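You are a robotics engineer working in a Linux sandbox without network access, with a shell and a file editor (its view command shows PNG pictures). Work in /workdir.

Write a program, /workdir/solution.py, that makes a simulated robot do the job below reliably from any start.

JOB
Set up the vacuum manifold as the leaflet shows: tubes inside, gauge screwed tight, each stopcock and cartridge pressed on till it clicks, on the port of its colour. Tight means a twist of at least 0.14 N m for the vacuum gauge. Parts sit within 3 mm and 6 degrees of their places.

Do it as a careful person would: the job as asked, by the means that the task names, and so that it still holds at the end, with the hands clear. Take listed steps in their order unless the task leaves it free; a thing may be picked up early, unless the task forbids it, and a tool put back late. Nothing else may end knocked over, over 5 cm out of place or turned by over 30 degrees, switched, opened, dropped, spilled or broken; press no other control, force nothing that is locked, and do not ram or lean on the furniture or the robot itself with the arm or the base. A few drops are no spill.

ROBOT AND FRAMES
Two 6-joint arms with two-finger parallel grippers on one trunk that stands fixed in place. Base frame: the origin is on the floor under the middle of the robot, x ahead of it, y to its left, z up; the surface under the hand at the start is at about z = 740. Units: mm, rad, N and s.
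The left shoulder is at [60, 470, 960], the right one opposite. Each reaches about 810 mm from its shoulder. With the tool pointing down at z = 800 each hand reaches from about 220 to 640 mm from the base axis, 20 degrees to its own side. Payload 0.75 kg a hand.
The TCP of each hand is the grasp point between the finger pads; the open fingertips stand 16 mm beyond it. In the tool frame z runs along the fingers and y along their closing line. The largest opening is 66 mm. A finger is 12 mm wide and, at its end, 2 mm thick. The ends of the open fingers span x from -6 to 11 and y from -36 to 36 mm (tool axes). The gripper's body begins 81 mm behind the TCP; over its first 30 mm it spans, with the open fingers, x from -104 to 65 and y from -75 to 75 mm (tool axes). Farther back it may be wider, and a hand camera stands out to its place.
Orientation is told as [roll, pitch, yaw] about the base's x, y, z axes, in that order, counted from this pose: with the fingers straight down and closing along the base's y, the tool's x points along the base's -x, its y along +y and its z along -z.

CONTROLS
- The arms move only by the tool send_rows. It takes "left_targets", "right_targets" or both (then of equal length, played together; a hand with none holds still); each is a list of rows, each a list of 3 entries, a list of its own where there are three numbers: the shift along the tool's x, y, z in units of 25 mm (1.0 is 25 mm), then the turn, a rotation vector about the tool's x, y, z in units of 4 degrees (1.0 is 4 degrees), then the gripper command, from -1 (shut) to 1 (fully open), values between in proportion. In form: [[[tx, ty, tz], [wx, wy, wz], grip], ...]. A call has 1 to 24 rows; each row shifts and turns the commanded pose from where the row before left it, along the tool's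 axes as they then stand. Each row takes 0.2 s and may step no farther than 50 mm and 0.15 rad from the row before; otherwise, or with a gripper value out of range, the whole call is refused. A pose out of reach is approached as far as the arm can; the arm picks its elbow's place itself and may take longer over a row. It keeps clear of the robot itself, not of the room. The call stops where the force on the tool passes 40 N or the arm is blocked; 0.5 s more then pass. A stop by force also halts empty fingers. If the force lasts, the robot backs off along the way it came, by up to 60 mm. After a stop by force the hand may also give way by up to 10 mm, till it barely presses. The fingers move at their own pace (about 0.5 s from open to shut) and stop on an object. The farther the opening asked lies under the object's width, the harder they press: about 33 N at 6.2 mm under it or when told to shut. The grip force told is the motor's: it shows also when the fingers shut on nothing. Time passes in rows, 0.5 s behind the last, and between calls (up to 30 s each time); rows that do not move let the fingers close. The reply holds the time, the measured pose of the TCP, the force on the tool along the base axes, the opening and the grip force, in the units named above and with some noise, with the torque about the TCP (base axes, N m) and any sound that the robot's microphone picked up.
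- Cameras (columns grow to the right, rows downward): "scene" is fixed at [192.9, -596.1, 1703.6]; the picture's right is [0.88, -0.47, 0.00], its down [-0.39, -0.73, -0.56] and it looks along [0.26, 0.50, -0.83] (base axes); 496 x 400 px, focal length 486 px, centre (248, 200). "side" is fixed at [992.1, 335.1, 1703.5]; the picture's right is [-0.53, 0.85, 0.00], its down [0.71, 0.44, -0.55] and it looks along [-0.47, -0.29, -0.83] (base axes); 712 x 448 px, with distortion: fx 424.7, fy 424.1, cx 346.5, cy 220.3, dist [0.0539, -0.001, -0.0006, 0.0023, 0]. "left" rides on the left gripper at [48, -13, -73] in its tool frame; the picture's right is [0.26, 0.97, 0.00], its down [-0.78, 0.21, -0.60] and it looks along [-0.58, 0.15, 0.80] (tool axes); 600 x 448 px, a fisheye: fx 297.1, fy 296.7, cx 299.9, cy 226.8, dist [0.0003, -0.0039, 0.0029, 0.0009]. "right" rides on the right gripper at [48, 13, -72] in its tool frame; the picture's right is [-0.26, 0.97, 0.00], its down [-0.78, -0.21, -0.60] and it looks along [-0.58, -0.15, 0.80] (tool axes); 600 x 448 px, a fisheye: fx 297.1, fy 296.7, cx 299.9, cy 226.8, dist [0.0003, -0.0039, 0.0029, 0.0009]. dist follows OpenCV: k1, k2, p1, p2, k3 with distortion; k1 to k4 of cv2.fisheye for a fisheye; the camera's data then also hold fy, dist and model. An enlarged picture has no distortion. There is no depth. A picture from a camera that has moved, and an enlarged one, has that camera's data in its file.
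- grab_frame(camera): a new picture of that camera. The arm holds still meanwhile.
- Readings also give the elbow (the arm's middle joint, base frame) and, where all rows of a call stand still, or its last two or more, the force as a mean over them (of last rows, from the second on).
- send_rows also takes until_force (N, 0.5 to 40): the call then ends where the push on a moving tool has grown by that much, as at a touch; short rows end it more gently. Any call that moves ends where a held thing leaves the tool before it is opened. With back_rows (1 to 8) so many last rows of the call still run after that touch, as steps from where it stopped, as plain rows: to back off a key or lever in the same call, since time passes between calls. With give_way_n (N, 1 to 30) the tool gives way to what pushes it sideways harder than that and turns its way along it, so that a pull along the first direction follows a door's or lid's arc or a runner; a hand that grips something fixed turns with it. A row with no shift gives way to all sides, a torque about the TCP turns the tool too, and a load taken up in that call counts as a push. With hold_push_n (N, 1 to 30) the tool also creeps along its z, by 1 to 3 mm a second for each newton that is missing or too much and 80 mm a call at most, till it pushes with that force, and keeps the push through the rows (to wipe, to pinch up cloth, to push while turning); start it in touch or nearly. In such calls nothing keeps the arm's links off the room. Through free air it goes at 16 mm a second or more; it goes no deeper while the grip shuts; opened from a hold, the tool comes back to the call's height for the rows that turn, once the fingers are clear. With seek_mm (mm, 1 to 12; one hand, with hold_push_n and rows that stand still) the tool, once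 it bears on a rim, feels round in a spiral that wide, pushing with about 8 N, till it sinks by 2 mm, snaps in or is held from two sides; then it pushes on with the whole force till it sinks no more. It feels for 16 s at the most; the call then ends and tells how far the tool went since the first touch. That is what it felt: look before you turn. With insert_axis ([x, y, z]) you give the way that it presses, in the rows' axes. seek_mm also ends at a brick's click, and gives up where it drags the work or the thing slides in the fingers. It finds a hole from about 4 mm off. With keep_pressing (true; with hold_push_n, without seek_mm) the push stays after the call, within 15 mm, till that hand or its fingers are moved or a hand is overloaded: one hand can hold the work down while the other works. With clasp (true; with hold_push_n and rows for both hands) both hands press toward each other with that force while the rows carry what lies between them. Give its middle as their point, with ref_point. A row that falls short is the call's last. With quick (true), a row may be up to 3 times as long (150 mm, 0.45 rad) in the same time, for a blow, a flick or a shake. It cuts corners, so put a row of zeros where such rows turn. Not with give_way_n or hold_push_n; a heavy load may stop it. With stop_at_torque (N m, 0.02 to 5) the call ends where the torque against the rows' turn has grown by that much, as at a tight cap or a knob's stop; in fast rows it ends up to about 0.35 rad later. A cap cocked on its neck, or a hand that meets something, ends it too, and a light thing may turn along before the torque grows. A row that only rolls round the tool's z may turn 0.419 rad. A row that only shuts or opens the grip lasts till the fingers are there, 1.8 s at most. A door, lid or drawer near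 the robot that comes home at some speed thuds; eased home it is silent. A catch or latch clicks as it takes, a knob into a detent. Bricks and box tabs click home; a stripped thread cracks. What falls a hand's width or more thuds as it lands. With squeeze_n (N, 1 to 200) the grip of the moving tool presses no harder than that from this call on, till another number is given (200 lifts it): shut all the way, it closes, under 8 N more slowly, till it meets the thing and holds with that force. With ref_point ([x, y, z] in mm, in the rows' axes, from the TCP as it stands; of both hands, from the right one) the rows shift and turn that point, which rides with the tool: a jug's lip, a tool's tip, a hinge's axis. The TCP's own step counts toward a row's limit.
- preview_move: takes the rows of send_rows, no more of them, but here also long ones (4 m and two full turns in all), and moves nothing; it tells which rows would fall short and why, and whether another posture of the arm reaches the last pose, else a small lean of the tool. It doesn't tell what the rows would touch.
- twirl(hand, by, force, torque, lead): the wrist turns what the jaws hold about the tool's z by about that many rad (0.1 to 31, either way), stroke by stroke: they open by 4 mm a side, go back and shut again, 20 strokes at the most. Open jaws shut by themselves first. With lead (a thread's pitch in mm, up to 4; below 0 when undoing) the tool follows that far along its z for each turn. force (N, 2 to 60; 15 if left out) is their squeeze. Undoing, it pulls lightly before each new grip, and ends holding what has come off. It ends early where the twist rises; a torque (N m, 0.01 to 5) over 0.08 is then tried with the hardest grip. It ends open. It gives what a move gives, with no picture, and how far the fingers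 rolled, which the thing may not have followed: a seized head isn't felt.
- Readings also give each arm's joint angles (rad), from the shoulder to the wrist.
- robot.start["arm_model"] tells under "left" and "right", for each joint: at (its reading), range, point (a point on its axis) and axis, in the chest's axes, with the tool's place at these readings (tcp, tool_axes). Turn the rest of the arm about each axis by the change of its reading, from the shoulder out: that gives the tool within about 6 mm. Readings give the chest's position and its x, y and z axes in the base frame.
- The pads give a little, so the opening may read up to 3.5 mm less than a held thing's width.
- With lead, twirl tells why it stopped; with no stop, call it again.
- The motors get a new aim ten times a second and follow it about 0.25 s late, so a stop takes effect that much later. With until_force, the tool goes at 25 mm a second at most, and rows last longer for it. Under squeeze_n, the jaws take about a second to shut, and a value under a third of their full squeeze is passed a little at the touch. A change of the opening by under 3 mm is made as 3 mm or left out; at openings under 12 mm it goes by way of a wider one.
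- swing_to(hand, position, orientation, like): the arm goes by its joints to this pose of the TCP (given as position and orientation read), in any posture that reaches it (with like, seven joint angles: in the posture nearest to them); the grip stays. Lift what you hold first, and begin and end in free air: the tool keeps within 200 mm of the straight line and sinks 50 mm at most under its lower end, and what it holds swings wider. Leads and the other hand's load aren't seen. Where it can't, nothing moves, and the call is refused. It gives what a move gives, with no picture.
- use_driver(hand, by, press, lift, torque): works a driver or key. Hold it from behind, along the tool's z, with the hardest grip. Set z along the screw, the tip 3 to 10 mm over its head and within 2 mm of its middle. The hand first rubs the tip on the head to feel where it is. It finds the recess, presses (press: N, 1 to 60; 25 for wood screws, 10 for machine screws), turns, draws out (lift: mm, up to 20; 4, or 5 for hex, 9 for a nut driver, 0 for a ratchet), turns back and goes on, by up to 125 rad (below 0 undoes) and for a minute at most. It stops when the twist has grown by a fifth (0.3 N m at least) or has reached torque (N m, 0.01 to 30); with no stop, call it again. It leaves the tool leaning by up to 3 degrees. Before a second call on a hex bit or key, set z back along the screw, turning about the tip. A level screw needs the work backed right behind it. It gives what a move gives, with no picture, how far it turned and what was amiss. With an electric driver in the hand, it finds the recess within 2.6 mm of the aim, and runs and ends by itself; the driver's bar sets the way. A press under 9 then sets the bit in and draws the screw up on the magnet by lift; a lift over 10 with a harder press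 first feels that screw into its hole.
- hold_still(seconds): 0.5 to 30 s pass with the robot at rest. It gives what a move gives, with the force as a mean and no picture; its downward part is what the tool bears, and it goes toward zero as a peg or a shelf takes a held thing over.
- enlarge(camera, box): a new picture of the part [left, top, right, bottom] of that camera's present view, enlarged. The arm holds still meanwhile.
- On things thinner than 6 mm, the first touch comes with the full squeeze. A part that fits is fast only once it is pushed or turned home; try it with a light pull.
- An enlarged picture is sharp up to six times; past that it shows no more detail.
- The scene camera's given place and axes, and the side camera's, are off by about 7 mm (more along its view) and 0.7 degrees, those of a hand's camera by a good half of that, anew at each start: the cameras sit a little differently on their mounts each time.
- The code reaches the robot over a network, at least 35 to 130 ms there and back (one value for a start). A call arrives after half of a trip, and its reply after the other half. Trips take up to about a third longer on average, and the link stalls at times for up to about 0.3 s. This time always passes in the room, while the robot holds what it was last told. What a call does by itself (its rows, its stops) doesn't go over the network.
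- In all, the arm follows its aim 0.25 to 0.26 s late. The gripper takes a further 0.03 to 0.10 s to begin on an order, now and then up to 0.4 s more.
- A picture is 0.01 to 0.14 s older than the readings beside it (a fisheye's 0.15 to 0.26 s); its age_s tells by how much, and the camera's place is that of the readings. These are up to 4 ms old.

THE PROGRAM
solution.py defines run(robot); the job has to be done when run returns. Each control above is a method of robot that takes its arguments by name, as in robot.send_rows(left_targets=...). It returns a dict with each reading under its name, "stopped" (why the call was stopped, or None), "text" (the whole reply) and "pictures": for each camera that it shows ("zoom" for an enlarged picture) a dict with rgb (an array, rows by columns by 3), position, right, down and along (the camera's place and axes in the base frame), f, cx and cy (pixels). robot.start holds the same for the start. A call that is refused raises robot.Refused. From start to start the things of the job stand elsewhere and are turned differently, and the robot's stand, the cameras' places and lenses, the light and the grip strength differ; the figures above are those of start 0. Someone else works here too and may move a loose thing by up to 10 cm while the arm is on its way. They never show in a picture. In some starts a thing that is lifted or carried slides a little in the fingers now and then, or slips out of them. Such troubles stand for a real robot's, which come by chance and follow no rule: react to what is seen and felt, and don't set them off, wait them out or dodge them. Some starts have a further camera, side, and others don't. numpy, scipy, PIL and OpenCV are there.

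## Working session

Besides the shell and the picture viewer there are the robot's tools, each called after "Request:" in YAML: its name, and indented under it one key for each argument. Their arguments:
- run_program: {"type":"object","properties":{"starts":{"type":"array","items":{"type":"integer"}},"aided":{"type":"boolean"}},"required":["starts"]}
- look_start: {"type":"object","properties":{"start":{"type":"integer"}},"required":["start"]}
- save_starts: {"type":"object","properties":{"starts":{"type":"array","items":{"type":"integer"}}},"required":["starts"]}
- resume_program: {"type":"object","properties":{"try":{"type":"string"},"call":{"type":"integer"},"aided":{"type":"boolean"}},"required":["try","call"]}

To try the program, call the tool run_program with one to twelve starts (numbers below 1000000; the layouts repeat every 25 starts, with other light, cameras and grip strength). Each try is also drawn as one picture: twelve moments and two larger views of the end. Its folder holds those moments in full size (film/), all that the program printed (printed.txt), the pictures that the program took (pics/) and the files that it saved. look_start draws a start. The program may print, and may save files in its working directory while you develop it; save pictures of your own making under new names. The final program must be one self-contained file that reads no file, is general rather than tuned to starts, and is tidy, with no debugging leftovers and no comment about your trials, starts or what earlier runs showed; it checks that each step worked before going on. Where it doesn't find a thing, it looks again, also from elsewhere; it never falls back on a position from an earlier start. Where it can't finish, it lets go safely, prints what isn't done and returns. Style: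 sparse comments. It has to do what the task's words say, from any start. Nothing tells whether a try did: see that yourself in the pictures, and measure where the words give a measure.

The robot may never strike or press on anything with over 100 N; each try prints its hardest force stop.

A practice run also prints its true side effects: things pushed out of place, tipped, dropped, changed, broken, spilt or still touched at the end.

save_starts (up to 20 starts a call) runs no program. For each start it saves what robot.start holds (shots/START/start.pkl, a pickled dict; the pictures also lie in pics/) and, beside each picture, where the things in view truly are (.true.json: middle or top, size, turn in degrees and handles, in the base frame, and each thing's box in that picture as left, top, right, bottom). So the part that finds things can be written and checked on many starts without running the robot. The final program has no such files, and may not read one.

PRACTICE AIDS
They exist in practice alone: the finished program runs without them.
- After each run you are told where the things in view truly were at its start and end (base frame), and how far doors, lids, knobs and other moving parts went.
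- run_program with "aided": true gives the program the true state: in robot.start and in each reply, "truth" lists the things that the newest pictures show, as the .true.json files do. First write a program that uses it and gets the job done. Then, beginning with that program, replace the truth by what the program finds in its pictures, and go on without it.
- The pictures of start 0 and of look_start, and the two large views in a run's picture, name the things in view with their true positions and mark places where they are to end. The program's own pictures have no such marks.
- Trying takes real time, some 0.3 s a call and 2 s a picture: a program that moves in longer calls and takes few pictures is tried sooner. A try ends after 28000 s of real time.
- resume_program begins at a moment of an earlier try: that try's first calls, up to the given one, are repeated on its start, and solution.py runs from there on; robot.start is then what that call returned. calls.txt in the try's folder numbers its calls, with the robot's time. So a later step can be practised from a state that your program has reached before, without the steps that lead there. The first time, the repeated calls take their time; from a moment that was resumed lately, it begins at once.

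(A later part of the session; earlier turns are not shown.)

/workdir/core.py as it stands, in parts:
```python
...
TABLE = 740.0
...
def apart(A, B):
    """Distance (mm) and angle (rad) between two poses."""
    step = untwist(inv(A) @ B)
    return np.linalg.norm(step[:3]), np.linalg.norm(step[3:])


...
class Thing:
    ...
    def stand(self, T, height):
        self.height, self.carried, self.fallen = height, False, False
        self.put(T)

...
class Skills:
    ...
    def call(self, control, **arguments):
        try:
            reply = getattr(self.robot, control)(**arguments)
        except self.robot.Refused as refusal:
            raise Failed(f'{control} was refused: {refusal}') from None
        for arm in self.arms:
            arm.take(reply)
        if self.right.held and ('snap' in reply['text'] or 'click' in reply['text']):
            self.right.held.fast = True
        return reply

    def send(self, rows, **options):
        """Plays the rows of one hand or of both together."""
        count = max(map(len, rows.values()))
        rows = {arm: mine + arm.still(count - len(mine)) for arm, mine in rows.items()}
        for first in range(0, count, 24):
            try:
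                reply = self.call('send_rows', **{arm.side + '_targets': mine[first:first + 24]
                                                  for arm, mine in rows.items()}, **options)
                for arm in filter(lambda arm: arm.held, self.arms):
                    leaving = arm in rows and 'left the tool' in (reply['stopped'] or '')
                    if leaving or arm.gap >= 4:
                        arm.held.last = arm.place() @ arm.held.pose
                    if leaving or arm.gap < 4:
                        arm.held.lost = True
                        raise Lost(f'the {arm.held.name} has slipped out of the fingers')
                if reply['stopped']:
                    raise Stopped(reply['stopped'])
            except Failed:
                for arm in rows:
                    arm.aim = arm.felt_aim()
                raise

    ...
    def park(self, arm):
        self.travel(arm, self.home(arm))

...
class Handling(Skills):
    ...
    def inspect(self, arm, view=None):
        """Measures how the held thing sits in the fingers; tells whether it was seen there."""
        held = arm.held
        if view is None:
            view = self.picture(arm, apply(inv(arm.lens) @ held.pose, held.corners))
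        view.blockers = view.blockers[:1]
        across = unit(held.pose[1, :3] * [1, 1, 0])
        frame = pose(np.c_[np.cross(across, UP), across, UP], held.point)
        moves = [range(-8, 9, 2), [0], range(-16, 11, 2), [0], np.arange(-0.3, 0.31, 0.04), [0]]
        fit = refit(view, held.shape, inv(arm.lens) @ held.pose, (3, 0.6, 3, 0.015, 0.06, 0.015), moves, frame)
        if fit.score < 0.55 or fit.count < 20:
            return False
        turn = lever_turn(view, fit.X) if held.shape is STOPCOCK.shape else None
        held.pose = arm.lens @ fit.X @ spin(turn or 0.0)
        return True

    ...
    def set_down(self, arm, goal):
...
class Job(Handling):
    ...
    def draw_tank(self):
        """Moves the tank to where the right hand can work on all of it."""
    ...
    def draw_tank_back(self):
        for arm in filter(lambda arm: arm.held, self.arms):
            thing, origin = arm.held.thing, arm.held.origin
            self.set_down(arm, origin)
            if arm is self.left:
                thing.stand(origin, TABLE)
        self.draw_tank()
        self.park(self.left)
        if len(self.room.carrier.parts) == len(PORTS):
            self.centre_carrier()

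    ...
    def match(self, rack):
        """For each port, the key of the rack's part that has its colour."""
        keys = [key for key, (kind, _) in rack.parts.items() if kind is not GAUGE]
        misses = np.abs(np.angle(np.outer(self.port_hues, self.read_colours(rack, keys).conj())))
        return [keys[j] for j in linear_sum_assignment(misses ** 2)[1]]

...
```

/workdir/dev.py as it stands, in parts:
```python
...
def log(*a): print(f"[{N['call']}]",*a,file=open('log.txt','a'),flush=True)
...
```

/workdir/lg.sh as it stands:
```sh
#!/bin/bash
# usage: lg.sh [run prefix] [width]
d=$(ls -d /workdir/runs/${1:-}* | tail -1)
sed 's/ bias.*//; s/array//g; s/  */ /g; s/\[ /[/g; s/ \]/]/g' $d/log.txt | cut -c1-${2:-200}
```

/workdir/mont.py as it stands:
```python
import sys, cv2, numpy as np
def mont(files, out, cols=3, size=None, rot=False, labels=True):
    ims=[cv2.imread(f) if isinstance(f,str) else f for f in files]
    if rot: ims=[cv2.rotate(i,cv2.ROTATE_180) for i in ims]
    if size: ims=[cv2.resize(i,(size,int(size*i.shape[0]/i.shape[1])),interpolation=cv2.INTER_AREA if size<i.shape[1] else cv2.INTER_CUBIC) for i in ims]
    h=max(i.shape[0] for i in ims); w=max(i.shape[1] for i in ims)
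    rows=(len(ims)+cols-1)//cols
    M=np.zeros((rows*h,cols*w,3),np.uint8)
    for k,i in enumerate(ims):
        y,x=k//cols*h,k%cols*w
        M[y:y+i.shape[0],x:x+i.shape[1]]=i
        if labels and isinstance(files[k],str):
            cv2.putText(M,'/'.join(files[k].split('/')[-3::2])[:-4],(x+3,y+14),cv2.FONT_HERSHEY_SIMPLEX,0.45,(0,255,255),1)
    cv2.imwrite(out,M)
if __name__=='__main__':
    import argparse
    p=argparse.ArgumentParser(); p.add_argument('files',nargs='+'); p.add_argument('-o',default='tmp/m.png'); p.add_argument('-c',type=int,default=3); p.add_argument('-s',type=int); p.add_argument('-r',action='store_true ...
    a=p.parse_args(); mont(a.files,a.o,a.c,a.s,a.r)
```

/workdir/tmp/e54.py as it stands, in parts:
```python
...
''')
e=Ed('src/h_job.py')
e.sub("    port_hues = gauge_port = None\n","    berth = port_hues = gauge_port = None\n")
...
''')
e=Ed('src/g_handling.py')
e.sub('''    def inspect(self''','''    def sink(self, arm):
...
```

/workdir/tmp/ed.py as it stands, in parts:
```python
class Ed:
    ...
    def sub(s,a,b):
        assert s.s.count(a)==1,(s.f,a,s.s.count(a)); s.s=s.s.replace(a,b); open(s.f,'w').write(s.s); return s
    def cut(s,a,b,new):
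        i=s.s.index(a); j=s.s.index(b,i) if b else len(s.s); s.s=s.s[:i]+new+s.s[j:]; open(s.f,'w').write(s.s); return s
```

```bash
cd /workdir; for r in 040 041 051 052 053 055; do echo $r $(cat runs/${r}_*/log.txt | grep -c "dip_in True") $(cat runs/${r}_*/log.txt | grep -c "dip_in False"); done; grep -h "dip_in False" runs/0[45]*/log.txt | sed 's/  */ /g' | cut -c1-80; ./lg.sh 055_start114 175 | awk -F'[][]' '$2>=280 && $2<=326' | grep -v "checkpoint\|jaws" | cut -c1-150
```

```text
040 12 3
041 20 1
051 11 26
052 8 1
053 23 7
055 12 4
[85] dip_in False [ 1.6 -1.1 -3.6 -1.3 -0. -0.3]
[82] dip_in False [ 3.8 -0.7 -3.6 0. -0.2 0.2]
[78] dip_in False [ 5.5 1.3 -10.2 0.1 -4.1 -0.9]
[113] dip_in False [ 1.3 -0.4 -3.3 -1.3 -0.3 -0. ]
[155] dip_in False [ 2.6 -0.8 -8.4 0.1 -0. -0.2]
[192] dip_in False [ 1.6 0.4 -7.9 0.1 0. 0.1]
[204] dip_in False [ 3.3 0.7 -8.2 0.3 0. -0. ]
[222] dip_in False [ 2.9 1.1 -8. 0.4 -0. -0. ]
[233] dip_in False [ 2.9 0. -8.4 0.2 -0. 0.1]
[244] dip_in False [ 3.1 -0.8 -8.5 -0.1 0. 0. ]
[256] dip_in False [ 2.7 3. -8.3 0.4 0. -0.1]
[281] dip_in False [ 3.1 0.8 -8.3 0.3 -0. 0.1]
[299] dip_in False [ 2.6 1. -8.6 0.3 0. -0.1]
[309] dip_in False [ 2.9 1. -8.4 0.3 0. -0.2]
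[321] dip_in False [ 2.8 0.3 -8.3 0.2 0. -0.1]
[332] dip_in False [ 2.7 1.8 -8.9 0.3 0. -0.1]
[356] dip_in False [ 3.3 1.2 -7.7 0.4 0. -0.1]
[372] dip_in False [ 3.1 -0. -8.2 0.5 0. -0.1]
[383] dip_in False [ 3.1 0.3 -8.6 0.4 0. -0.2]
[393] dip_in False [ 1.9 0.4 -8.8 -0. -0.1 0.1]
[403] dip_in False [ 1.7 2.1 -8.6 0.3 0.1 -0.1]
[414] dip_in False [ 2.8 0.6 -8.3 0.4 0. 0. ]
[424] dip_in False [ 3.1 0.9 -9. 0.3 -0.1 -0.2]
[440] dip_in False [ 2.3 1.4 -8.5 0.3 -0. -0.1]
[451] dip_in False [ 2.7 1. -8.7 0.3 -0.1 -0.1]
[464] dip_in False [ 3.5 -0.4 -8.5 0.1 -0.1 -0.1]
[475] dip_in False [ 3.2 2.1 -7.8 0.3 -0. -0. ]
[486] dip_in False [ 2.8 0.8 -7.9 0.2 -0.1 -0.2]
[497] dip_in False [ 3.8 0.5 -7.5 0.3 0. 0.1]
[89] dip_in False [-0.4 2. 5.7 0.7 1.3 0.3]
[79] dip_in False [ 9. 1.4 -10.4 -0.1 -5.6 -0.8]
[106] dip_in False [ 4.7 -1.1 0. -0.4 -0.2 0.2]
[75] dip_in False [ 1.7 -0.1 -1.6 -1.7 0. -0.2]
[88] dip_in False [ 4.9 0. -0.3 -0.1 -0.3 -0.2]
[250] dip_in False [ 3.5 2.6 -0.5 1.8 -0.5 0.4]
[81] dip_in False [ 2.3 1.1 -1.9 0.1 -1.1 -0.1]
[95] dip_in False [ 10.6 2.2 -13.6 1. -8. -1.2]
[263] dip_in False [ 3.3 -0.7 -6.1 -0.1 -2.8 0.4]
[82] dip_in False [ 9.8 0.6 7.5 0.1 -0.5 -0.1]
[301] dip_in False [ 6.2 -0.3 -4.3 0.1 -2.5 -0.1]
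[96] dip_in False [ 0.2 -3.1 -1.5 -1.5 -0.2 -0.6]
[112] dip_in False [ 4.6 -1. -0.5 -0.2 -0.7 -0.1]
[281] slide left [619.8 338. 828.1] miss [-0.1 -6. 4.1] 0.6 deg gap 29.8 str 569 q5 1.35
[282] inspect lid True sc 0.84 sh 0.65 n 307 pinch [9.8 -0. 14.4] tip d [-3.6 -0.1 -0.6] rot [0.3 0. 0.4] lean 0.4 gap 29.8 0.4s
[283] travel right [197.8 -121.2 1035.2] miss [0. 0. 2.5] 0.5 deg gap 65.9 str 367 q5 0.91
[285] travel left [305.7 2.3 908.7] miss [-4.1 -5.9 10.2] 0.9 deg gap 29.8 str 502 q5 1.06
[286] inspect lid True sc 0.87 sh 0.65 n 318 pinch [9.8 -0. 14.3] tip d [-0.1 -0. -0.1] rot [0.1 -0.1 0.2] lean 1.0 gap 29.8 0.4s
[287] measure right tank (([320.8, 8.3, 740.7]), -79.8, 'lean 0.9') sc 0.98 sh 0.37 n 223 d [-0.3 0.9 0.4] [0.9 -0.3 -0.2] 0.1s
[287] watch held sc 0.88 n 345 (([4.1, -6.4, 133.3, -0.2, -1. , -0.2]), 'vs tank', ([2.1, 1. , 0. , 0. , 0. , -0.1]))
[288] slide left [307.1 0.8 902.4] miss [-3.2 -4.3 7.4] 0.3 deg gap 29.8 str 503 q5 1.05
[289] slide left [307.1 0.8 902.4] miss [-2.9 -4.8 7.] 0.5 deg gap 29.8 str 503 q5 1.05
[290] slide left [307.1 0.8 902.4] miss [-1.9 -3.9 4.9] 0.6 deg gap 29.8 str 503 q5 1.04
[291] slide left [307.1 0.8 902.4] miss [-1.1 -2.7 3.4] 0.5 deg gap 29.8 str 503 q5 1.04
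[292] slide left [307.1 0.8 902.4] miss [-1.3 -1.4 2.4] 0.3 deg gap 29.8 str 503 q5 1.04
[293] slide left [307.1 0.8 902.4] miss [0.1 -0.7 2.] 0.2 deg gap 29.8 str 503 q5 1.04
[294] measure right tank (([320.5, 8.4, 740.9]), -79.8, 'lean 0.9') sc 0.98 sh 0.36 n 220 d [-0.2 0.4 0.8] [0.9 -0.3 -0.1] 0.1s
[294] watch held sc 0.88 n 319 (([0.8, -0.2, 119.1, 0. , -0.1, -0.2]), 'vs tank', ([2.2, 1.2, 0. , 0. , 0. , -0.1]))
[295] slide left [307.1 1.9 900.2] miss [-2.3 -1.8 3.9] 0.4 deg gap 29.8 str 509 q5 1.10
[296] slide left [307.1 1.9 900.2] miss [-0.9 -1.8 3.2] 0.4 deg gap 29.8 str 509 q5 1.09
[297] slide left [307.1 1.9 900.2] miss [-0.4 -1.6 1.9] 0.5 deg gap 29.8 str 509 q5 1.09
[298] slide left [307.1 1.9 900.2] miss [-2.3 -0.2 1.8] 0.3 deg gap 29.8 str 509 q5 1.10
[299] slide left [307.1 1.9 900.2] miss [-0.8 0.7 0.7] 0.5 deg gap 29.8 str 509 q5 1.10
[301] inspect lid True sc 0.87 sh 0.65 n 320 pinch [9.8 -0. 14.6] tip d [-0.6 0. 0.4] rot [0. -1.2 0.3] lean 2.5 gap 29.8 0.4s
[301] dip_in False [6.2 -0.3 -4.3 0.1 -2.5 -0.1]
[302] lower to 33.0 push 0 got [-1. -2.6 30.5] [-0.2 0.2 -0.3] F [1.1 -0.8 -5.9] gap 29.8
[303] travel right [197.8 -120.7 1035.] miss [1.4 -0.1 1.] 0.4 deg gap 65.9 str 367 q5 0.91
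[304] travel left [305.8 2.6 908.5] miss [-0.7 -2. 0.3] 0.3 deg gap 29.8 str 506 q5 1.08
[305] inspect lid True sc 0.86 sh 0.65 n 317 pinch [9.8 -0. 14.7] tip d [-0. 0. 0.1] rot [-0. 0. -0.] lean 0.2 gap 29.8 0.4s
[306] measure right tank (([320.8, 9.1, 740.9]), -79.8, 'lean 0.9') sc 0.98 sh 0.42 n 253 d [-0.6 1. 0.9] [0.9 -0.1 -0.2] 0.1s
[306] watch held sc 0.88 n 325 (([0.2, -2.7, 123.2, -0.2, 0.1, -0.2]), 'vs tank', ([1.9, 1.5, 0. , 0. , 0. , -0.]))
[307] slide left [307.5 1.3 902.6] miss [-1.4 -1.9 3.5] 0.4 deg gap 29.8 str 506 q5 1.07
[308] slide left [307.5 1.3 902.6] miss [-1.6 -1.6 0.7] 0.5 deg gap 29.8 str 506 q5 1.06
[309] slide left [307.5 1.3 902.6] miss [-1.9 -0.5 0.6] 0.2 deg gap 29.8 str 506 q5 1.06
[310] slide left [307.5 1.3 902.6] miss [-1.9 -0.7 1.8] 0.2 deg gap 29.8 str 506 q5 1.07
[311] slide left [307.5 1.3 902.6] miss [-1.2 -0.5 -0.7] 0.3 deg gap 29.8 str 506 q5 1.06
[312] slide left [307.5 1.3 902.6] miss [-1.3 0.8 -1.] 0.2 deg gap 29.8 str 506 q5 1.06
[313] measure right tank (([320.4, 8.5, 740.5]), -79.8, 'lean 0.8') sc 0.99 sh 0.41 n 252 d [0.2 0.4 0.5] [0.8 -0.2 -0.1] 0.1s
[313] watch held sc 0.90 n 333 (([-0.5, -1.5, 116. , -0.2, 0. , -0.1]), 'vs tank', ([1.4, 1.7, 0. , 0. , 0. , 0.]))
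[314] slide left [307.4 2.9 900.3] miss [-3.1 -0.4 1.7] 0.3 deg gap 29.8 str 513 q5 1.11
[315] slide left [307.4 2.9 900.3] miss [-2.1 0.3 1.9] 0.1 deg gap 29.8 str 513 q5 1.12
[316] slide left [307.4 2.9 900.3] miss [-1.2 -0.8 1.] 0.1 deg gap 29.8 str 513 q5 1.12
[317] slide left [307.4 2.9 900.3] miss [-1.1 -0.8 1.] 0.1 deg gap 29.8 str 513 q5 1.12
[318] slide left [307.4 2.9 900.3] miss [-1.2 -1.2 -0.7] 0.2 deg gap 29.8 str 513 q5 1.11
[320] inspect lid True sc 0.86 sh 0.65 n 319 pinch [9.8 -0. 14.7] tip d [-0.1 0. -0.] rot [-0. -0.1 0.] lean 0.1 gap 29.8 0.4s
[320] dip_in True [1.2 0.1 -13. 0. 0.1 0.1]
[321] lower to -3 push 1.5 got [1.3 0.2 -0.1] [0.1 -0.2 0.1] F [-1.4 3.3 -3.] gap 29.8
[325] travel left [280.3 12.9 1031.6] miss [-0.9 -1. -3.5] 0.5 deg gap 65.6 str 577 q5 1.78
[326] measure left lid (([321.3, 7.7, 831.7]), -79.6, 'lean 0.1') sc 0.95 sh 0.84 n 565 d [-0.2 -0.6 -0.4] [-0.1 0. 0.] 0.2s
```

```bash
cd /workdir; PYTHONPATH=tmp python3 - <<'E'
from ed import Ed
e=Ed('src/h_job.py')
e.cut('''        for arm in filter(lambda arm: arm.held, self.arms):
            thing, origin''','''        self.draw_tank()''','''        for arm in self.arms:
            if arm.held:
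                thing, origin = arm.held.thing, arm.held.origin
                self.set_down(arm, origin)
                if arm is self.left:
                    thing.stand(origin, TABLE)
            self.park(arm)
''')
e=Ed('src/g_handling.py')
e.sub('''        if fit.score < 0.55 or fit.count < 20:
''','''        slid = apart(arm.lens @ fit.X @ frame, held.pose @ frame)[0] > 6
        if fit.score < (0.7 if slid else 0.55) or fit.count < 20:
''')
E
./build.sh; awk 'length>120' core.py; python3 - <<'E'
import glob,re,numpy as np
for f in sorted(glob.glob('/workdir/runs/0[345]*/log.txt')):
    last=None
    for l in open(f):
        if 'jaws' in l: last=None
        m=re.match(r'\[(\d+)\] inspect (.*) True sc (\S+) sh (\S+) n (\d+) pinch \[(.*?)\]',l)
        if m:
            p=np.array(m[6].split(),float)
            if last is not None and np.linalg.norm(p-last)>6 and 'start7' not in f: print(f[14:-8],m[1],m[2],m[3],last,p)
            last=p
E
cp core.py solution.py; rm -rf tmp/src_v10; cp -r src tmp/src_v10; grep -n "open(\|import " solution.py
```

```text
030_start37 453 cartridge 0.96 [-0.1 -0.1 10.9] [2.6 0.  4.3]
030_start50 299 gauge 0.98 [-1.1 -0.1 13.1] [-1.2 -0.1 20. ]
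037_start102 749 stopcock 0.96 [-0.9  0.  11.5] [-3.   0.1  2.7]
040_start102 188 lid 0.88 [-0.6 -0.1 10.6] [ 0.4 -0.1 17. ]
051_start22 89 tube carrier 0.61 [ 0.5  0.7 12.6] [-0.5  0.4  2.8]
051_start22 93 tube carrier 0.72 [-0.5  0.4  2.8] [ 0.4 -0.4 10.6]
055_start113 82 tube carrier 0.65 [ 0.4  0.2 10.7] [-7.6  0.1  1.5]
055_start113 86 tube carrier 0.61 [-7.6  0.1  1.5] [-10.3  -0.4  -4.2]
055_start113 101 tube carrier 0.70 [-10.3  -0.4  -4.2] [ 1.  -0.7 14.1]
6:import itertools
7:from contextlib import suppress
9:import cv2
10:import numpy as np
11:from scipy.optimize import linear_sum_assignment
12:from scipy.spatial import ConvexHull
13:from scipy.spatial.transform import Rotation
```

Request:
run_program:
  starts: [88,89,90,91,92,93,94,95,96,97,98,99]

```text
start 88: the program ran to its end; ended at 1177 s after 577 calls; force stops 0; side effects: none; picture: runs/056_start88/film.png
truly, at the start (base frame, mm): manifold tank middle [481.0, 58.0, 793.0], turned -75.0 degrees; tube carrier middle [466.0, 351.0, 786.0], turned -80.0 degrees; manifold lid middle [635.0, 360.0, 763.0], turned -90.0 degrees; collection tube middle [659.0, -156.0, 787.0], turned -91.0 degrees; collection tube middle [658.0, -196.0, 787.0], turned -91.0 degrees; collection tube middle [657.0, -236.0, 787.0], turned -91.0 degrees; collection tube middle [657.0, -276.0, 787.0], turned -91.0 degrees; collection tube middle [656.0, -316.0, 787.0], turned -91.0 degrees; red stopcock middle [364.0, -304.0, 764.0], turned -89.0 degrees; red cartridge middle [581.0, -280.0, 782.0], turned -86.0 degrees; yellow stopcock middle [365.0, -384.0, 764.0], turned -89.0 degrees; yellow cartridge middle [572.0, -160.0, 782.0], turned -86.0 degrees; green stopcock middle [362.0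, -224.0, 764.0], turned -89.0 degrees; green cartridge middle [584.0, -320.0, 782.0], turned -86.0 degrees; blue stopcock middle [363.0, -264.0, 764.0], turned -89.0 degrees; blue cartridge middle [578.0, -240.0, 782.0], turned -86.0 degrees
truly, at the end (base frame, mm): manifold tank middle [327.0, 24.0, 793.0], turned -74.0 degrees; tube carrier middle [328.0, 24.0, 794.0], turned -74.0 degrees; manifold lid middle [327.0, 24.0, 855.0], turned -74.0 degrees; collection tube middle [324.0, -19.0, 794.0], turned 6.0 degrees; collection tube middle [316.0, 15.0, 794.0], turned -104.0 degrees; collection tube middle [305.0, 48.0, 794.0], turned 3.0 degrees; collection tube middle [296.0, 83.0, 794.0], turned 3.0 degrees; collection tube middle [287.0, 117.0, 794.0], turned -14.0 degrees; red stopcock middle [286.0, 115.0, 887.0], turned -75.0 degrees; red cartridge middle [285.0, 116.0, 933.0], turned -115.0 degrees; yellow stopcock middle [295.0, 81.0, 887.0], turned -76.0 degrees; yellow cartridge middle [295.0, 83.0, 933.0], turned -103.0 degrees; green stopcock middle [305.0, 47.0, 887.0], turned -74.0 degrees; green cartridge middle [304.0, 49.0, 933.0], turned -14.0 degrees; blue stopcock middle [314.0, 14.0, 887.0], turned -74.0 degrees; blue cartridge middle [314.0, 15.0, 933.0], turned -42.0 degrees
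The manifold is set up.

start 89: the program ran to its end; ended at 1222 s after 574 calls; force stops 0; side effects: none; picture: runs/056_start89/film.png
truly, at the start (base frame, mm): manifold tank middle [498.0, 0.0, 793.0], turned -87.0 degrees; tube carrier middle [403.0, 314.0, 786.0], turned -114.0 degrees; manifold lid middle [628.0, 343.0, 763.0], turned -89.0 degrees; collection tube middle [656.0, -163.0, 787.0], turned -97.0 degrees; collection tube middle [652.0, -203.0, 787.0], turned -97.0 degrees; collection tube middle [647.0, -243.0, 787.0], turned -97.0 degrees; collection tube middle [643.0, -283.0, 787.0], turned -97.0 degrees; collection tube middle [638.0, -322.0, 787.0], turned -97.0 degrees; red stopcock middle [356.0, -253.0, 764.0], turned -68.0 degrees; red cartridge middle [558.0, -309.0, 782.0], turned -97.0 degrees; yellow stopcock middle [386.0, -327.0, 764.0], turned -68.0 degrees; yellow cartridge middle [572.0, -190.0, 782.0], turned -97.0 degrees; green stopcock middle [326.0, -179.0, 764.0], turned -68.0 degrees; green cartridge middle [553.0, -349.0, 782.0], turned -97.0 degrees; blue stopcock middle [341.0, -216.0, 764.0], turned -68.0 degrees; blue cartridge middle [563.0, -270.0, 782.0], turned -97.0 degrees
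truly, at the end (base frame, mm): manifold tank middle [302.0, 7.0, 793.0], turned -86.0 degrees; tube carrier middle [301.0, 8.0, 794.0], turned -86.0 degrees; manifold lid middle [301.0, 7.0, 855.0], turned -86.0 degrees; collection tube middle [289.0, -33.0, 794.0], turned -14.0 degrees; collection tube middle [286.0, 2.0, 794.0], turned -116.0 degrees; collection tube middle [284.0, 37.0, 794.0], turned -16.0 degrees; collection tube middle [282.0, 72.0, 794.0], turned -15.0 degrees; collection tube middle [279.0, 107.0, 794.0], turned -10.0 degrees; red stopcock middle [279.0, 104.0, 887.0], turned -87.0 degrees; red cartridge middle [279.0, 105.0, 933.0], turned -116.0 degrees; yellow stopcock middle [281.0, 69.0, 887.0], turned -87.0 degrees; yellow cartridge middle [281.0, 70.0, 933.0], turned -104.0 degrees; green stopcock middle [284.0, 34.0, 887.0], turned -86.0 degrees; green cartridge middle [284.0, 36.0, 933.0], turned -46.0 degrees; blue stopcock middle [287.0, -1.0, 887.0], turned -86.0 degrees; blue cartridge middle [287.0, 1.0, 933.0], turned -65.0 degrees
The manifold is set up.

start 90: the program ran to its end; ended at 1227 s after 587 calls; force stops 0; side effects: none; picture: runs/056_start90/film.png
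truly, at the start (base frame, mm): manifold tank middle [531.0, 49.0, 793.0], turned -108.0 degrees; tube carrier middle [455.0, 362.0, 786.0], turned -69.0 degrees; manifold lid middle [628.0, 361.0, 763.0], turned -93.0 degrees; collection tube middle [694.0, -260.0, 787.0], turned -106.0 degrees; collection tube middle [683.0, -298.0, 787.0], turned -106.0 degrees; collection tube middle [672.0, -337.0, 787.0], turned -106.0 degrees; collection tube middle [661.0, -375.0, 787.0], turned -106.0 degrees; collection tube middle [651.0, -414.0, 787.0], turned -106.0 degrees; red stopcock middle [382.0, -181.0, 764.0], turned -93.0 degrees; red cartridge middle [543.0, -385.0, 782.0], turned -91.0 degrees; yellow stopcock middle [379.0, -261.0, 764.0], turned -93.0 degrees; yellow cartridge middle [545.0, -265.0, 782.0], turned -91.0 degrees; green stopcock middle [386.0, -101.0, 764.0], turned -93.0 degrees; green cartridge middle [543.0, -425.0, 782.0], turned -91.0 degrees; blue stopcock middle [384.0, -141.0, 764.0], turned -93.0 degrees; blue cartridge middle [544.0, -345.0, 782.0], turned -91.0 degrees
truly, at the end (base frame, mm): manifold tank middle [320.0, 77.0, 793.0], turned -79.0 degrees; tube carrier middle [321.0, 78.0, 794.0], turned -79.0 degrees; manifold lid middle [319.0, 78.0, 855.0], turned -79.0 degrees; collection tube middle [314.0, 36.0, 794.0], turned -100.0 degrees; collection tube middle [307.0, 71.0, 794.0], turned -98.0 degrees; collection tube middle [301.0, 104.0, 794.0], turned -39.0 degrees; collection tube middle [294.0, 140.0, 794.0], turned -40.0 degrees; collection tube middle [287.0, 174.0, 794.0], turned -60.0 degrees; red stopcock middle [287.0, 172.0, 887.0], turned -79.0 degrees; red cartridge middle [286.0, 173.0, 933.0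], turned -109.0 degrees; yellow stopcock middle [293.0, 137.0, 887.0], turned -80.0 degrees; yellow cartridge middle [293.0, 139.0, 933.0], turned 9.0 degrees; green stopcock middle [299.0, 103.0, 887.0], turned -80.0 degrees; green cartridge middle [299.0, 104.0, 933.0], turned -100.0 degrees; blue stopcock middle [306.0, 68.0, 887.0], turned -79.0 degrees; blue cartridge middle [307.0, 69.0, 933.0], turned -82.0 degrees
The manifold is set up.

start 91: the program ran to its end; ended at 1239 s after 596 calls; force stops 0; side effects: none; picture: runs/056_start91/film.png
truly, at the start (base frame, mm): manifold tank middle [499.0, 64.0, 793.0], turned -113.0 degrees; tube carrier middle [445.0, 381.0, 786.0], turned -81.0 degrees; manifold lid middle [622.0, 374.0, 763.0], turned -89.0 degrees; collection tube middle [649.0, -135.0, 787.0], turned -91.0 degrees; collection tube middle [649.0, -175.0, 787.0], turned -91.0 degrees; collection tube middle [648.0, -215.0, 787.0], turned -91.0 degrees; collection tube middle [648.0, -255.0, 787.0], turned -91.0 degrees; collection tube middle [647.0, -295.0, 787.0], turned -91.0 degrees; red stopcock middle [412.0, -272.0, 764.0], turned -99.0 degrees; red cartridge middle [582.0, -385.0, 782.0], turned -90.0 degrees; yellow stopcock middle [400.0, -351.0, 764.0], turned -99.0 degrees; yellow cartridge middle [582.0, -265.0, 782.0], turned -90.0 degrees; green stopcock middle [424.0, -193.0, 764.0], turned -99.0 degrees; green cartridge middle [581.0, -425.0, 782.0], turned -90.0 degrees; blue stopcock middle [418.0, -232.0, 764.0], turned -99.0 degrees; blue cartridge middle [582.0, -345.0, 782.0], turned -90.0 degrees
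truly, at the end (base frame, mm): manifold tank middle [303.0, 9.0, 793.0], turned -91.0 degrees; tube carrier middle [303.0, 9.0, 794.0], turned -91.0 degrees; manifold lid middle [304.0, 9.0, 855.0], turned -91.0 degrees; collection tube middle [288.0, -32.0, 794.0], turned -32.0 degrees; collection tube middle [288.0, 4.0, 794.0], turned -121.0 degrees; collection tube middle [288.0, 39.0, 794.0], turned -10.0 degrees; collection tube middle [289.0, 74.0, 794.0], turned -12.0 degrees; collection tube middle [289.0, 110.0, 794.0], turned -21.0 degrees; red stopcock middle [290.0, 107.0, 887.0], turned -91.0 degrees; red cartridge middle [290.0, 109.0, 933.0], turned -111.0 degrees; yellow stopcock middle [290.0, 72.0, 887.0], turned -91.0 degrees; yellow cartridge middle [290.0, 74.0, 933.0], turned 11.0 degrees; green stopcock middle [289.0, 37.0, 887.0], turned -91.0 degrees; green cartridge middle [289.0, 39.0, 933.0], turned -8.0 degrees; blue stopcock middle [289.0, 2.0, 887.0], turned -90.0 degrees; blue cartridge middle [290.0, 3.0, 933.0], turned -71.0 degrees
The manifold is set up.

start 92: the program ran to its end; ended at 1220 s after 595 calls; force stops 0; side effects: none; picture: runs/056_start92/film.png
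truly, at the start (base frame, mm): manifold tank middle [464.0, 48.0, 793.0], turned -64.0 degrees; tube carrier middle [460.0, 379.0, 786.0], turned -74.0 degrees; manifold lid middle [626.0, 366.0, 763.0], turned -87.0 degrees; collection tube middle [656.0, -113.0, 787.0], turned -89.0 degrees; collection tube middle [657.0, -153.0, 787.0], turned -89.0 degrees; collection tube middle [658.0, -193.0, 787.0], turned -89.0 degrees; collection tube middle [658.0, -232.0, 787.0], turned -89.0 degrees; collection tube middle [659.0, -272.0, 787.0], turned -89.0 degrees; red stopcock middle [351.0, -227.0, 764.0], turned -67.0 degrees; red cartridge middle [579.0, -302.0, 782.0], turned -77.0 degrees; yellow stopcock middle [382.0, -301.0, 764.0], turned -67.0 degrees; yellow cartridge middle [551.0, -185.0, 782.0], turned -77.0 degrees; green stopcock middle [320.0, -153.0, 764.0], turned -67.0 degrees; green cartridge middle [588.0, -341.0, 782.0], turned -77.0 degrees; blue stopcock middle [336.0, -190.0, 764.0], turned -67.0 degrees; blue cartridge middle [570.0, -263.0, 782.0], turned -77.0 degrees
truly, at the end (base frame, mm): manifold tank middle [354.0, 29.0, 793.0], turned -61.0 degrees; tube carrier middle [355.0, 29.0, 794.0], turned -60.0 degrees; manifold lid middle [355.0, 28.0, 855.0], turned -61.0 degrees; collection tube middle [361.0, -13.0, 794.0], turned 20.0 degrees; collection tube middle [345.0, 17.0, 794.0], turned -91.0 degrees; collection tube middle [327.0, 48.0, 794.0], turned -81.0 degrees; collection tube middle [310.0, 78.0, 794.0], turned -88.0 degrees; collection tube middle [292.0, 108.0, 794.0], turned -20.0 degrees; red stopcock middle [294.0, 106.0, 887.0], turned -63.0 degrees; red cartridge middle [293.0, 108.0, 933.0], turned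 -111.0 degrees; yellow stopcock middle [311.0, 76.0, 887.0], turned -62.0 degrees; yellow cartridge middle [310.0, 77.0, 933.0], turned 7.0 degrees; green stopcock middle [328.0, 45.0, 887.0], turned -62.0 degrees; green cartridge middle [328.0, 47.0, 933.0], turned 2.0 degrees; blue stopcock middle [345.0, 15.0, 887.0], turned -61.0 degrees; blue cartridge middle [344.0, 16.0, 933.0], turned -50.0 degrees
The manifold is set up.

start 93: the program ran to its end; ended at 1326 s after 628 calls; force stops 0; side effects: none; picture: runs/056_start93/film.png
truly, at the start (base frame, mm): manifold tank middle [510.0, 26.0, 793.0], turned -84.0 degrees; tube carrier middle [454.0, 321.0, 786.0], turned -70.0 degrees; manifold lid middle [635.0, 360.0, 763.0], turned -90.0 degrees; collection tube middle [662.0, -242.0, 787.0], turned -69.0 degrees; collection tube middle [676.0, -280.0, 787.0], turned -69.0 degrees; collection tube middle [690.0, -317.0, 787.0], turned -69.0 degrees; collection tube middle [704.0, -355.0, 787.0], turned -69.0 degrees; collection tube middle [718.0, -392.0, 787.0], turned -69.0 degrees; red stopcock middle [375.0, -286.0, 764.0], turned -61.0 degrees; red cartridge middle [551.0, -291.0, 782.0], turned -91.0 degrees; yellow stopcock middle [414.0, -356.0, 764.0], turned -61.0 degrees; yellow cartridge middle [554.0, -171.0, 782.0], turned -91.0 degrees; green stopcock middle [337.0, -215.0, 764.0], turned -61.0 degrees; green cartridge middle [550.0, -331.0, 782.0], turned -91.0 degrees; blue stopcock middle [356.0, -251.0, 764.0], turned -61.0 degrees; blue cartridge middle [552.0, -251.0, 782.0], turned -91.0 degrees
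truly, at the end (base frame, mm): manifold tank middle [321.0, 12.0, 793.0], turned -85.0 degrees; tube carrier middle [320.0, 13.0, 794.0], turned -85.0 degrees; manifold lid middle [320.0, 11.0, 855.0], turned -85.0 degrees; collection tube middle [310.0, -29.0, 794.0], turned 24.0 degrees; collection tube middle [306.0, 6.0, 794.0], turned -85.0 degrees; collection tube middle [303.0, 42.0, 794.0], turned 25.0 degrees; collection tube middle [299.0, 77.0, 794.0], turned 35.0 degrees; collection tube middle [295.0, 112.0, 794.0], turned 16.0 degrees; red stopcock middle [295.0, 108.0, 887.0], turned -86.0 degrees; red cartridge middle [295.0, 109.0, 933.0], turned -115.0 degrees; yellow stopcock middle [299.0, 73.0, 887.0], turned -86.0 degrees; yellow cartridge middle [299.0, 75.0, 933.0], turned -103.0 degrees; green stopcock middle [302.0, 38.0, 887.0], turned -86.0 degrees; green cartridge middle [302.0, 40.0, 933.0], turned -45.0 degrees; blue stopcock middle [305.0, 3.0, 887.0], turned -85.0 degrees; blue cartridge middle [305.0, 5.0, 933.0], turned -75.0 degrees
The manifold is set up.

start 94: the program ran to its end; ended at 1208 s after 597 calls; force stops 0; side effects: none; picture: runs/056_start94/film.png
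truly, at the start (base frame, mm): manifold tank middle [519.0, 52.0, 793.0], turned -106.0 degrees; tube carrier middle [443.0, 358.0, 786.0], turned -96.0 degrees; manifold lid middle [628.0, 363.0, 763.0], turned -88.0 degrees; collection tube middle [652.0, -153.0, 787.0], turned -96.0 degrees; collection tube middle [648.0, -192.0, 787.0], turned -96.0 degrees; collection tube middle [643.0, -232.0, 787.0], turned -96.0 degrees; collection tube middle [639.0, -272.0, 787.0], turned -96.0 degrees; collection tube middle [635.0, -312.0, 787.0], turned -96.0 degrees; red stopcock middle [464.0, -241.0, 764.0], turned -87.0 degrees; red cartridge middle [543.0, -324.0, 782.0], turned -91.0 degrees; yellow stopcock middle [468.0, -321.0, 764.0], turned -87.0 degrees; yellow cartridge middle [544.0, -204.0, 782.0], turned -91.0 degrees; green stopcock middle [460.0, -161.0, 764.0], turned -87.0 degrees; green cartridge middle [542.0, -364.0, 782.0], turned -91.0 degrees; blue stopcock middle [462.0, -201.0, 764.0], turned -87.0 degrees; blue cartridge middle [543.0, -284.0, 782.0], turned -91.0 degrees
truly, at the end (base frame, mm): manifold tank middle [310.0, 7.0, 793.0], turned -91.0 degrees; tube carrier middle [311.0, 8.0, 794.0], turned -91.0 degrees; manifold lid middle [309.0, 8.0, 855.0], turned -91.0 degrees; collection tube middle [296.0, -33.0, 794.0], turned -20.0 degrees; collection tube middle [296.0, 3.0, 794.0], turned -114.0 degrees; collection tube middle [296.0, 38.0, 794.0], turned -20.0 degrees; collection tube middle [296.0, 72.0, 794.0], turned -20.0 degrees; collection tube middle [297.0, 108.0, 794.0], turned -22.0 degrees; red stopcock middle [295.0, 107.0, 887.0], turned -92.0 degrees; red cartridge middle [295.0, 108.0, 933.0], turned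 -111.0 degrees; yellow stopcock middle [295.0, 72.0, 887.0], turned -92.0 degrees; yellow cartridge middle [295.0, 73.0, 933.0], turned -99.0 degrees; green stopcock middle [294.0, 37.0, 887.0], turned -92.0 degrees; green cartridge middle [295.0, 38.0, 933.0], turned -1.0 degrees; blue stopcock middle [294.0, 2.0, 887.0], turned -91.0 degrees; blue cartridge middle [293.0, 4.0, 933.0], turned -80.0 degrees
The manifold is set up.

start 95: the program ran to its end; ended at 1240 s after 611 calls; force stops 0; side effects: none; picture: runs/056_start95/film.png
truly, at the start (base frame, mm): manifold tank middle [525.0, 44.0, 793.0], turned -80.0 degrees; tube carrier middle [457.0, 372.0, 786.0], turned -106.0 degrees; manifold lid middle [635.0, 360.0, 763.0], turned -90.0 degrees; collection tube middle [677.0, -227.0, 787.0], turned -95.0 degrees; collection tube middle [674.0, -267.0, 787.0], turned -95.0 degrees; collection tube middle [671.0, -307.0, 787.0], turned -95.0 degrees; collection tube middle [668.0, -347.0, 787.0], turned -95.0 degrees; collection tube middle [665.0, -387.0, 787.0], turned -95.0 degrees; red stopcock middle [376.0, -268.0, 764.0], turned -85.0 degrees; red cartridge middle [556.0, -347.0, 782.0], turned -101.0 degrees; yellow stopcock middle [383.0, -347.0, 764.0], turned -85.0 degrees; yellow cartridge middle [578.0, -229.0, 782.0], turned -101.0 degrees; green stopcock middle [370.0, -188.0, 764.0], turned -85.0 degrees; green cartridge middle [548.0, -387.0, 782.0], turned -101.0 degrees; blue stopcock middle [373.0, -228.0, 764.0], turned -85.0 degrees; blue cartridge middle [563.0, -308.0, 782.0], turned -101.0 degrees
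truly, at the end (base frame, mm): manifold tank middle [323.0, 28.0, 793.0], turned -75.0 degrees; tube carrier middle [324.0, 27.0, 794.0], turned -74.0 degrees; manifold lid middle [322.0, 27.0, 855.0], turned -75.0 degrees; collection tube middle [320.0, -16.0, 794.0], turned 5.0 degrees; collection tube middle [311.0, 18.0, 794.0], turned -94.0 degrees; collection tube middle [301.0, 53.0, 794.0], turned 1.0 degrees; collection tube middle [292.0, 86.0, 794.0], turned 3.0 degrees; collection tube middle [283.0, 120.0, 794.0], turned -15.0 degrees; red stopcock middle [282.0, 118.0, 887.0], turned -75.0 degrees; red cartridge middle [281.0, 120.0, 933.0], turned -115.0 degrees; yellow stopcock middle [291.0, 84.0, 887.0], turned -76.0 degrees; yellow cartridge middle [291.0, 86.0, 933.0], turned -105.0 degrees; green stopcock middle [300.0, 50.0, 887.0], turned -75.0 degrees; green cartridge middle [300.0, 52.0, 933.0], turned -86.0 degrees; blue stopcock middle [309.0, 17.0, 887.0], turned -75.0 degrees; blue cartridge middle [309.0, 18.0, 933.0], turned -85.0 degrees
The manifold is set up.

start 96: the program ran to its end; ended at 1213 s after 589 calls; force stops 0; side effects: none; picture: runs/056_start96/film.png
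truly, at the start (base frame, mm): manifold tank middle [478.0, 69.0, 793.0], turned -75.0 degrees; tube carrier middle [443.0, 374.0, 786.0], turned -88.0 degrees; manifold lid middle [629.0, 363.0, 763.0], turned -88.0 degrees; collection tube middle [693.0, -248.0, 787.0], turned -108.0 degrees; collection tube middle [680.0, -286.0, 787.0], turned -108.0 degrees; collection tube middle [668.0, -324.0, 787.0], turned -108.0 degrees; collection tube middle [655.0, -362.0, 787.0], turned -108.0 degrees; collection tube middle [642.0, -400.0, 787.0], turned -108.0 degrees; red stopcock middle [400.0, -282.0, 764.0], turned -104.0 degrees; red cartridge middle [569.0, -275.0, 782.0], turned -92.0 degrees; yellow stopcock middle [381.0, -360.0, 764.0], turned -104.0 degrees; yellow cartridge middle [574.0, -155.0, 782.0], turned -92.0 degrees; green stopcock middle [418.0, -204.0, 764.0], turned -104.0 degrees; green cartridge middle [568.0, -315.0, 782.0], turned -92.0 degrees; blue stopcock middle [409.0, -243.0, 764.0], turned -104.0 degrees; blue cartridge middle [571.0, -235.0, 782.0], turned -92.0 degrees
truly, at the end (base frame, mm): manifold tank middle [337.0, 21.0, 793.0], turned -70.0 degrees; tube carrier middle [338.0, 21.0, 794.0], turned -70.0 degrees; manifold lid middle [337.0, 20.0, 855.0], turned -70.0 degrees; collection tube middle [338.0, -21.0, 794.0], turned 2.0 degrees; collection tube middle [326.0, 12.0, 794.0], turned -92.0 degrees; collection tube middle [314.0, 44.0, 794.0], turned -100.0 degrees; collection tube middle [301.0, 77.0, 794.0], turned 8.0 degrees; collection tube middle [290.0, 110.0, 794.0], turned -29.0 degrees; red stopcock middle [289.0, 107.0, 887.0], turned -70.0 degrees; red cartridge middle [289.0, 109.0, 933.0],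 turned -110.0 degrees; yellow stopcock middle [301.0, 74.0, 887.0], turned -70.0 degrees; yellow cartridge middle [301.0, 76.0, 933.0], turned -99.0 degrees; green stopcock middle [313.0, 41.0, 887.0], turned -70.0 degrees; green cartridge middle [313.0, 43.0, 933.0], turned -61.0 degrees; blue stopcock middle [325.0, 8.0, 887.0], turned -70.0 degrees; blue cartridge middle [324.0, 10.0, 933.0], turned -59.0 degrees
The manifold is set up.

start 97: the program ran to its end; ended at 1166 s after 573 calls; force stops 0; side effects: none; picture: runs/056_start97/film.png
truly, at the start (base frame, mm): manifold tank middle [528.0, 58.0, 793.0], turned -74.0 degrees; tube carrier middle [436.0, 342.0, 786.0], turned -96.0 degrees; manifold lid middle [642.0, 392.0, 763.0], turned -87.0 degrees; collection tube middle [663.0, -259.0, 787.0], turned -92.0 degrees; collection tube middle [662.0, -299.0, 787.0], turned -92.0 degrees; collection tube middle [661.0, -339.0, 787.0], turned -92.0 degrees; collection tube middle [659.0, -379.0, 787.0], turned -92.0 degrees; collection tube middle [658.0, -419.0, 787.0], turned -92.0 degrees; red stopcock middle [410.0, -273.0, 764.0], turned -108.0 degrees; red cartridge middle [568.0, -325.0, 782.0], turned -98.0 degrees; yellow stopcock middle [385.0, -349.0, 764.0], turned -108.0 degrees; yellow cartridge middle [584.0, -206.0, 782.0], turned -98.0 degrees; green stopcock middle [434.0, -197.0, 764.0], turned -108.0 degrees; green cartridge middle [562.0, -365.0, 782.0], turned -98.0 degrees; blue stopcock middle [422.0, -235.0, 764.0], turned -108.0 degrees; blue cartridge middle [573.0, -286.0, 782.0], turned -98.0 degrees
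truly, at the end (base frame, mm): manifold tank middle [335.0, 20.0, 793.0], turned -75.0 degrees; tube carrier middle [336.0, 20.0, 794.0], turned -75.0 degrees; manifold lid middle [334.0, 20.0, 855.0], turned -75.0 degrees; collection tube middle [333.0, -23.0, 794.0], turned -95.0 degrees; collection tube middle [323.0, 10.0, 794.0], turned -105.0 degrees; collection tube middle [315.0, 44.0, 794.0], turned -88.0 degrees; collection tube middle [305.0, 78.0, 794.0], turned 2.0 degrees; collection tube middle [296.0, 113.0, 794.0], turned 2.0 degrees; red stopcock middle [295.0, 111.0, 887.0], turned -75.0 degrees; red cartridge middle [294.0, 113.0, 933.0], turned -116.0 degrees; yellow stopcock middle [304.0, 78.0, 887.0], turned -75.0 degrees; yellow cartridge middle [304.0, 79.0, 933.0], turned -103.0 degrees; green stopcock middle [313.0, 44.0, 887.0], turned -75.0 degrees; green cartridge middle [312.0, 46.0, 933.0], turned -46.0 degrees; blue stopcock middle [322.0, 10.0, 887.0], turned -75.0 degrees; blue cartridge middle [321.0, 12.0, 933.0], turned -75.0 degrees
The manifold is set up.

start 98: the program ran to its end; ended at 1361 s after 669 calls; force stops 0; side effects: none; picture: runs/056_start98/film.png
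truly, at the start (base frame, mm): manifold tank middle [478.0, 72.0, 793.0], turned -69.0 degrees; tube carrier middle [443.0, 359.0, 786.0], turned -94.0 degrees; manifold lid middle [627.0, 375.0, 763.0], turned -92.0 degrees; collection tube middle [662.0, -246.0, 787.0], turned -67.0 degrees; collection tube middle [677.0, -283.0, 787.0], turned -67.0 degrees; collection tube middle [693.0, -320.0, 787.0], turned -67.0 degrees; collection tube middle [708.0, -357.0, 787.0], turned -67.0 degrees; collection tube middle [724.0, -394.0, 787.0], turned -67.0 degrees; red stopcock middle [383.0, -283.0, 764.0], turned -116.0 degrees; red cartridge middle [583.0, -297.0, 782.0], turned -86.0 degrees; yellow stopcock middle [348.0, -355.0, 764.0], turned -116.0 degrees; yellow cartridge middle [573.0, -178.0, 782.0], turned -86.0 degrees; green stopcock middle [418.0, -211.0, 764.0], turned -116.0 degrees; green cartridge middle [586.0, -337.0, 782.0], turned -86.0 degrees; blue stopcock middle [401.0, -247.0, 764.0], turned -116.0 degrees; blue cartridge middle [579.0, -257.0, 782.0], turned -86.0 degrees
truly, at the end (base frame, mm): manifold tank middle [356.0, 28.0, 793.0], turned -61.0 degrees; tube carrier middle [356.0, 28.0, 794.0], turned -61.0 degrees; manifold lid middle [356.0, 27.0, 855.0], turned -61.0 degrees; collection tube middle [363.0, -14.0, 794.0], turned 30.0 degrees; collection tube middle [346.0, 16.0, 794.0], turned -49.0 degrees; collection tube middle [329.0, 46.0, 794.0], turned -38.0 degrees; collection tube middle [312.0, 77.0, 794.0], turned -45.0 degrees; collection tube middle [295.0, 107.0, 794.0], turned 19.0 degrees; red stopcock middle [295.0, 106.0, 887.0], turned -62.0 degrees; red cartridge middle [294.0, 107.0, 933.0], turned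 -113.0 degrees; yellow stopcock middle [312.0, 75.0, 887.0], turned -61.0 degrees; yellow cartridge middle [312.0, 76.0, 933.0], turned -86.0 degrees; green stopcock middle [329.0, 45.0, 887.0], turned -61.0 degrees; green cartridge middle [328.0, 46.0, 933.0], turned 12.0 degrees; blue stopcock middle [346.0, 14.0, 887.0], turned -61.0 degrees; blue cartridge middle [345.0, 16.0, 933.0], turned -50.0 degrees
The manifold is set up.

start 99: the program ran to its end; ended at 1177 s after 579 calls; force stops 0; side effects: none; picture: runs/056_start99/film.png
truly, at the start (base frame, mm): manifold tank middle [509.0, 47.0, 793.0], turned -93.0 degrees; tube carrier middle [428.0, 326.0, 786.0], turned -102.0 degrees; manifold lid middle [622.0, 361.0, 763.0], turned -92.0 degrees; collection tube middle [737.0, -236.0, 787.0], turned -124.0 degrees; collection tube middle [715.0, -269.0, 787.0], turned -124.0 degrees; collection tube middle [693.0, -303.0, 787.0], turned -124.0 degrees; collection tube middle [671.0, -336.0, 787.0], turned -124.0 degrees; collection tube middle [648.0, -369.0, 787.0], turned -124.0 degrees; red stopcock middle [380.0, -207.0, 764.0], turned -66.0 degrees; red cartridge middle [561.0, -336.0, 782.0], turned -93.0 degrees; yellow stopcock middle [413.0, -280.0, 764.0], turned -66.0 degrees; yellow cartridge middle [568.0, -216.0, 782.0], turned -93.0 degrees; green stopcock middle [348.0, -134.0, 764.0], turned -66.0 degrees; green cartridge middle [559.0, -376.0, 782.0], turned -93.0 degrees; blue stopcock middle [364.0, -170.0, 764.0], turned -66.0 degrees; blue cartridge middle [564.0, -296.0, 782.0], turned -93.0 degrees
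truly, at the end (base frame, mm): manifold tank middle [369.0, 28.0, 793.0], turned -61.0 degrees; tube carrier middle [370.0, 26.0, 794.0], turned -60.0 degrees; manifold lid middle [368.0, 27.0, 855.0], turned -61.0 degrees; collection tube middle [377.0, -16.0, 794.0], turned -111.0 degrees; collection tube middle [360.0, 15.0, 794.0], turned -119.0 degrees; collection tube middle [341.0, 46.0, 794.0], turned -106.0 degrees; collection tube middle [325.0, 76.0, 794.0], turned -115.0 degrees; collection tube middle [307.0, 106.0, 794.0], turned -20.0 degrees; red stopcock middle [307.0, 106.0, 887.0], turned -62.0 degrees; red cartridge middle [306.0, 107.0, 933.0], turned -110.0 degrees; yellow stopcock middle [324.0, 75.0, 887.0], turned -62.0 degrees; yellow cartridge middle [323.0, 77.0, 933.0], turned -90.0 degrees; green stopcock middle [341.0, 45.0, 887.0], turned -62.0 degrees; green cartridge middle [340.0, 46.0, 933.0], turned 10.0 degrees; blue stopcock middle [358.0, 14.0, 887.0], turned -62.0 degrees; blue cartridge middle [357.0, 16.0, 933.0], turned -61.0 degrees
The manifold is set up.
```

```bash
cd /workdir; python3 mont.py $(for s in 88 89 90 91 92 93; do ls runs/056_start$s/pics/*zoom.png | tail -1; done) -o tmp/a.png -c 3 -s 520; python3 mont.py $(for s in 94 95 96 97 98 99; do ls runs/056_start$s/pics/*zoom.png | tail -1; done) -o tmp/b.png -c 3 -s 520; ls runs/056_start88 runs/056_start88/film; cat runs/056_start*/printed.txt | sort | uniq -c
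```

```text
runs/056_start88:
calls.txt
film
film.png
pics
printed.txt
solution.py

runs/056_start88/film:
00_0s.png
01_46s.png
02_85s.png
03_133s.png
04_196s.png
05_279s.png
06_388s.png
07_539s.png
08_744s.png
09_869s.png
10_1020s.png
11_1177s.png
     12 The manifold is set up.
```

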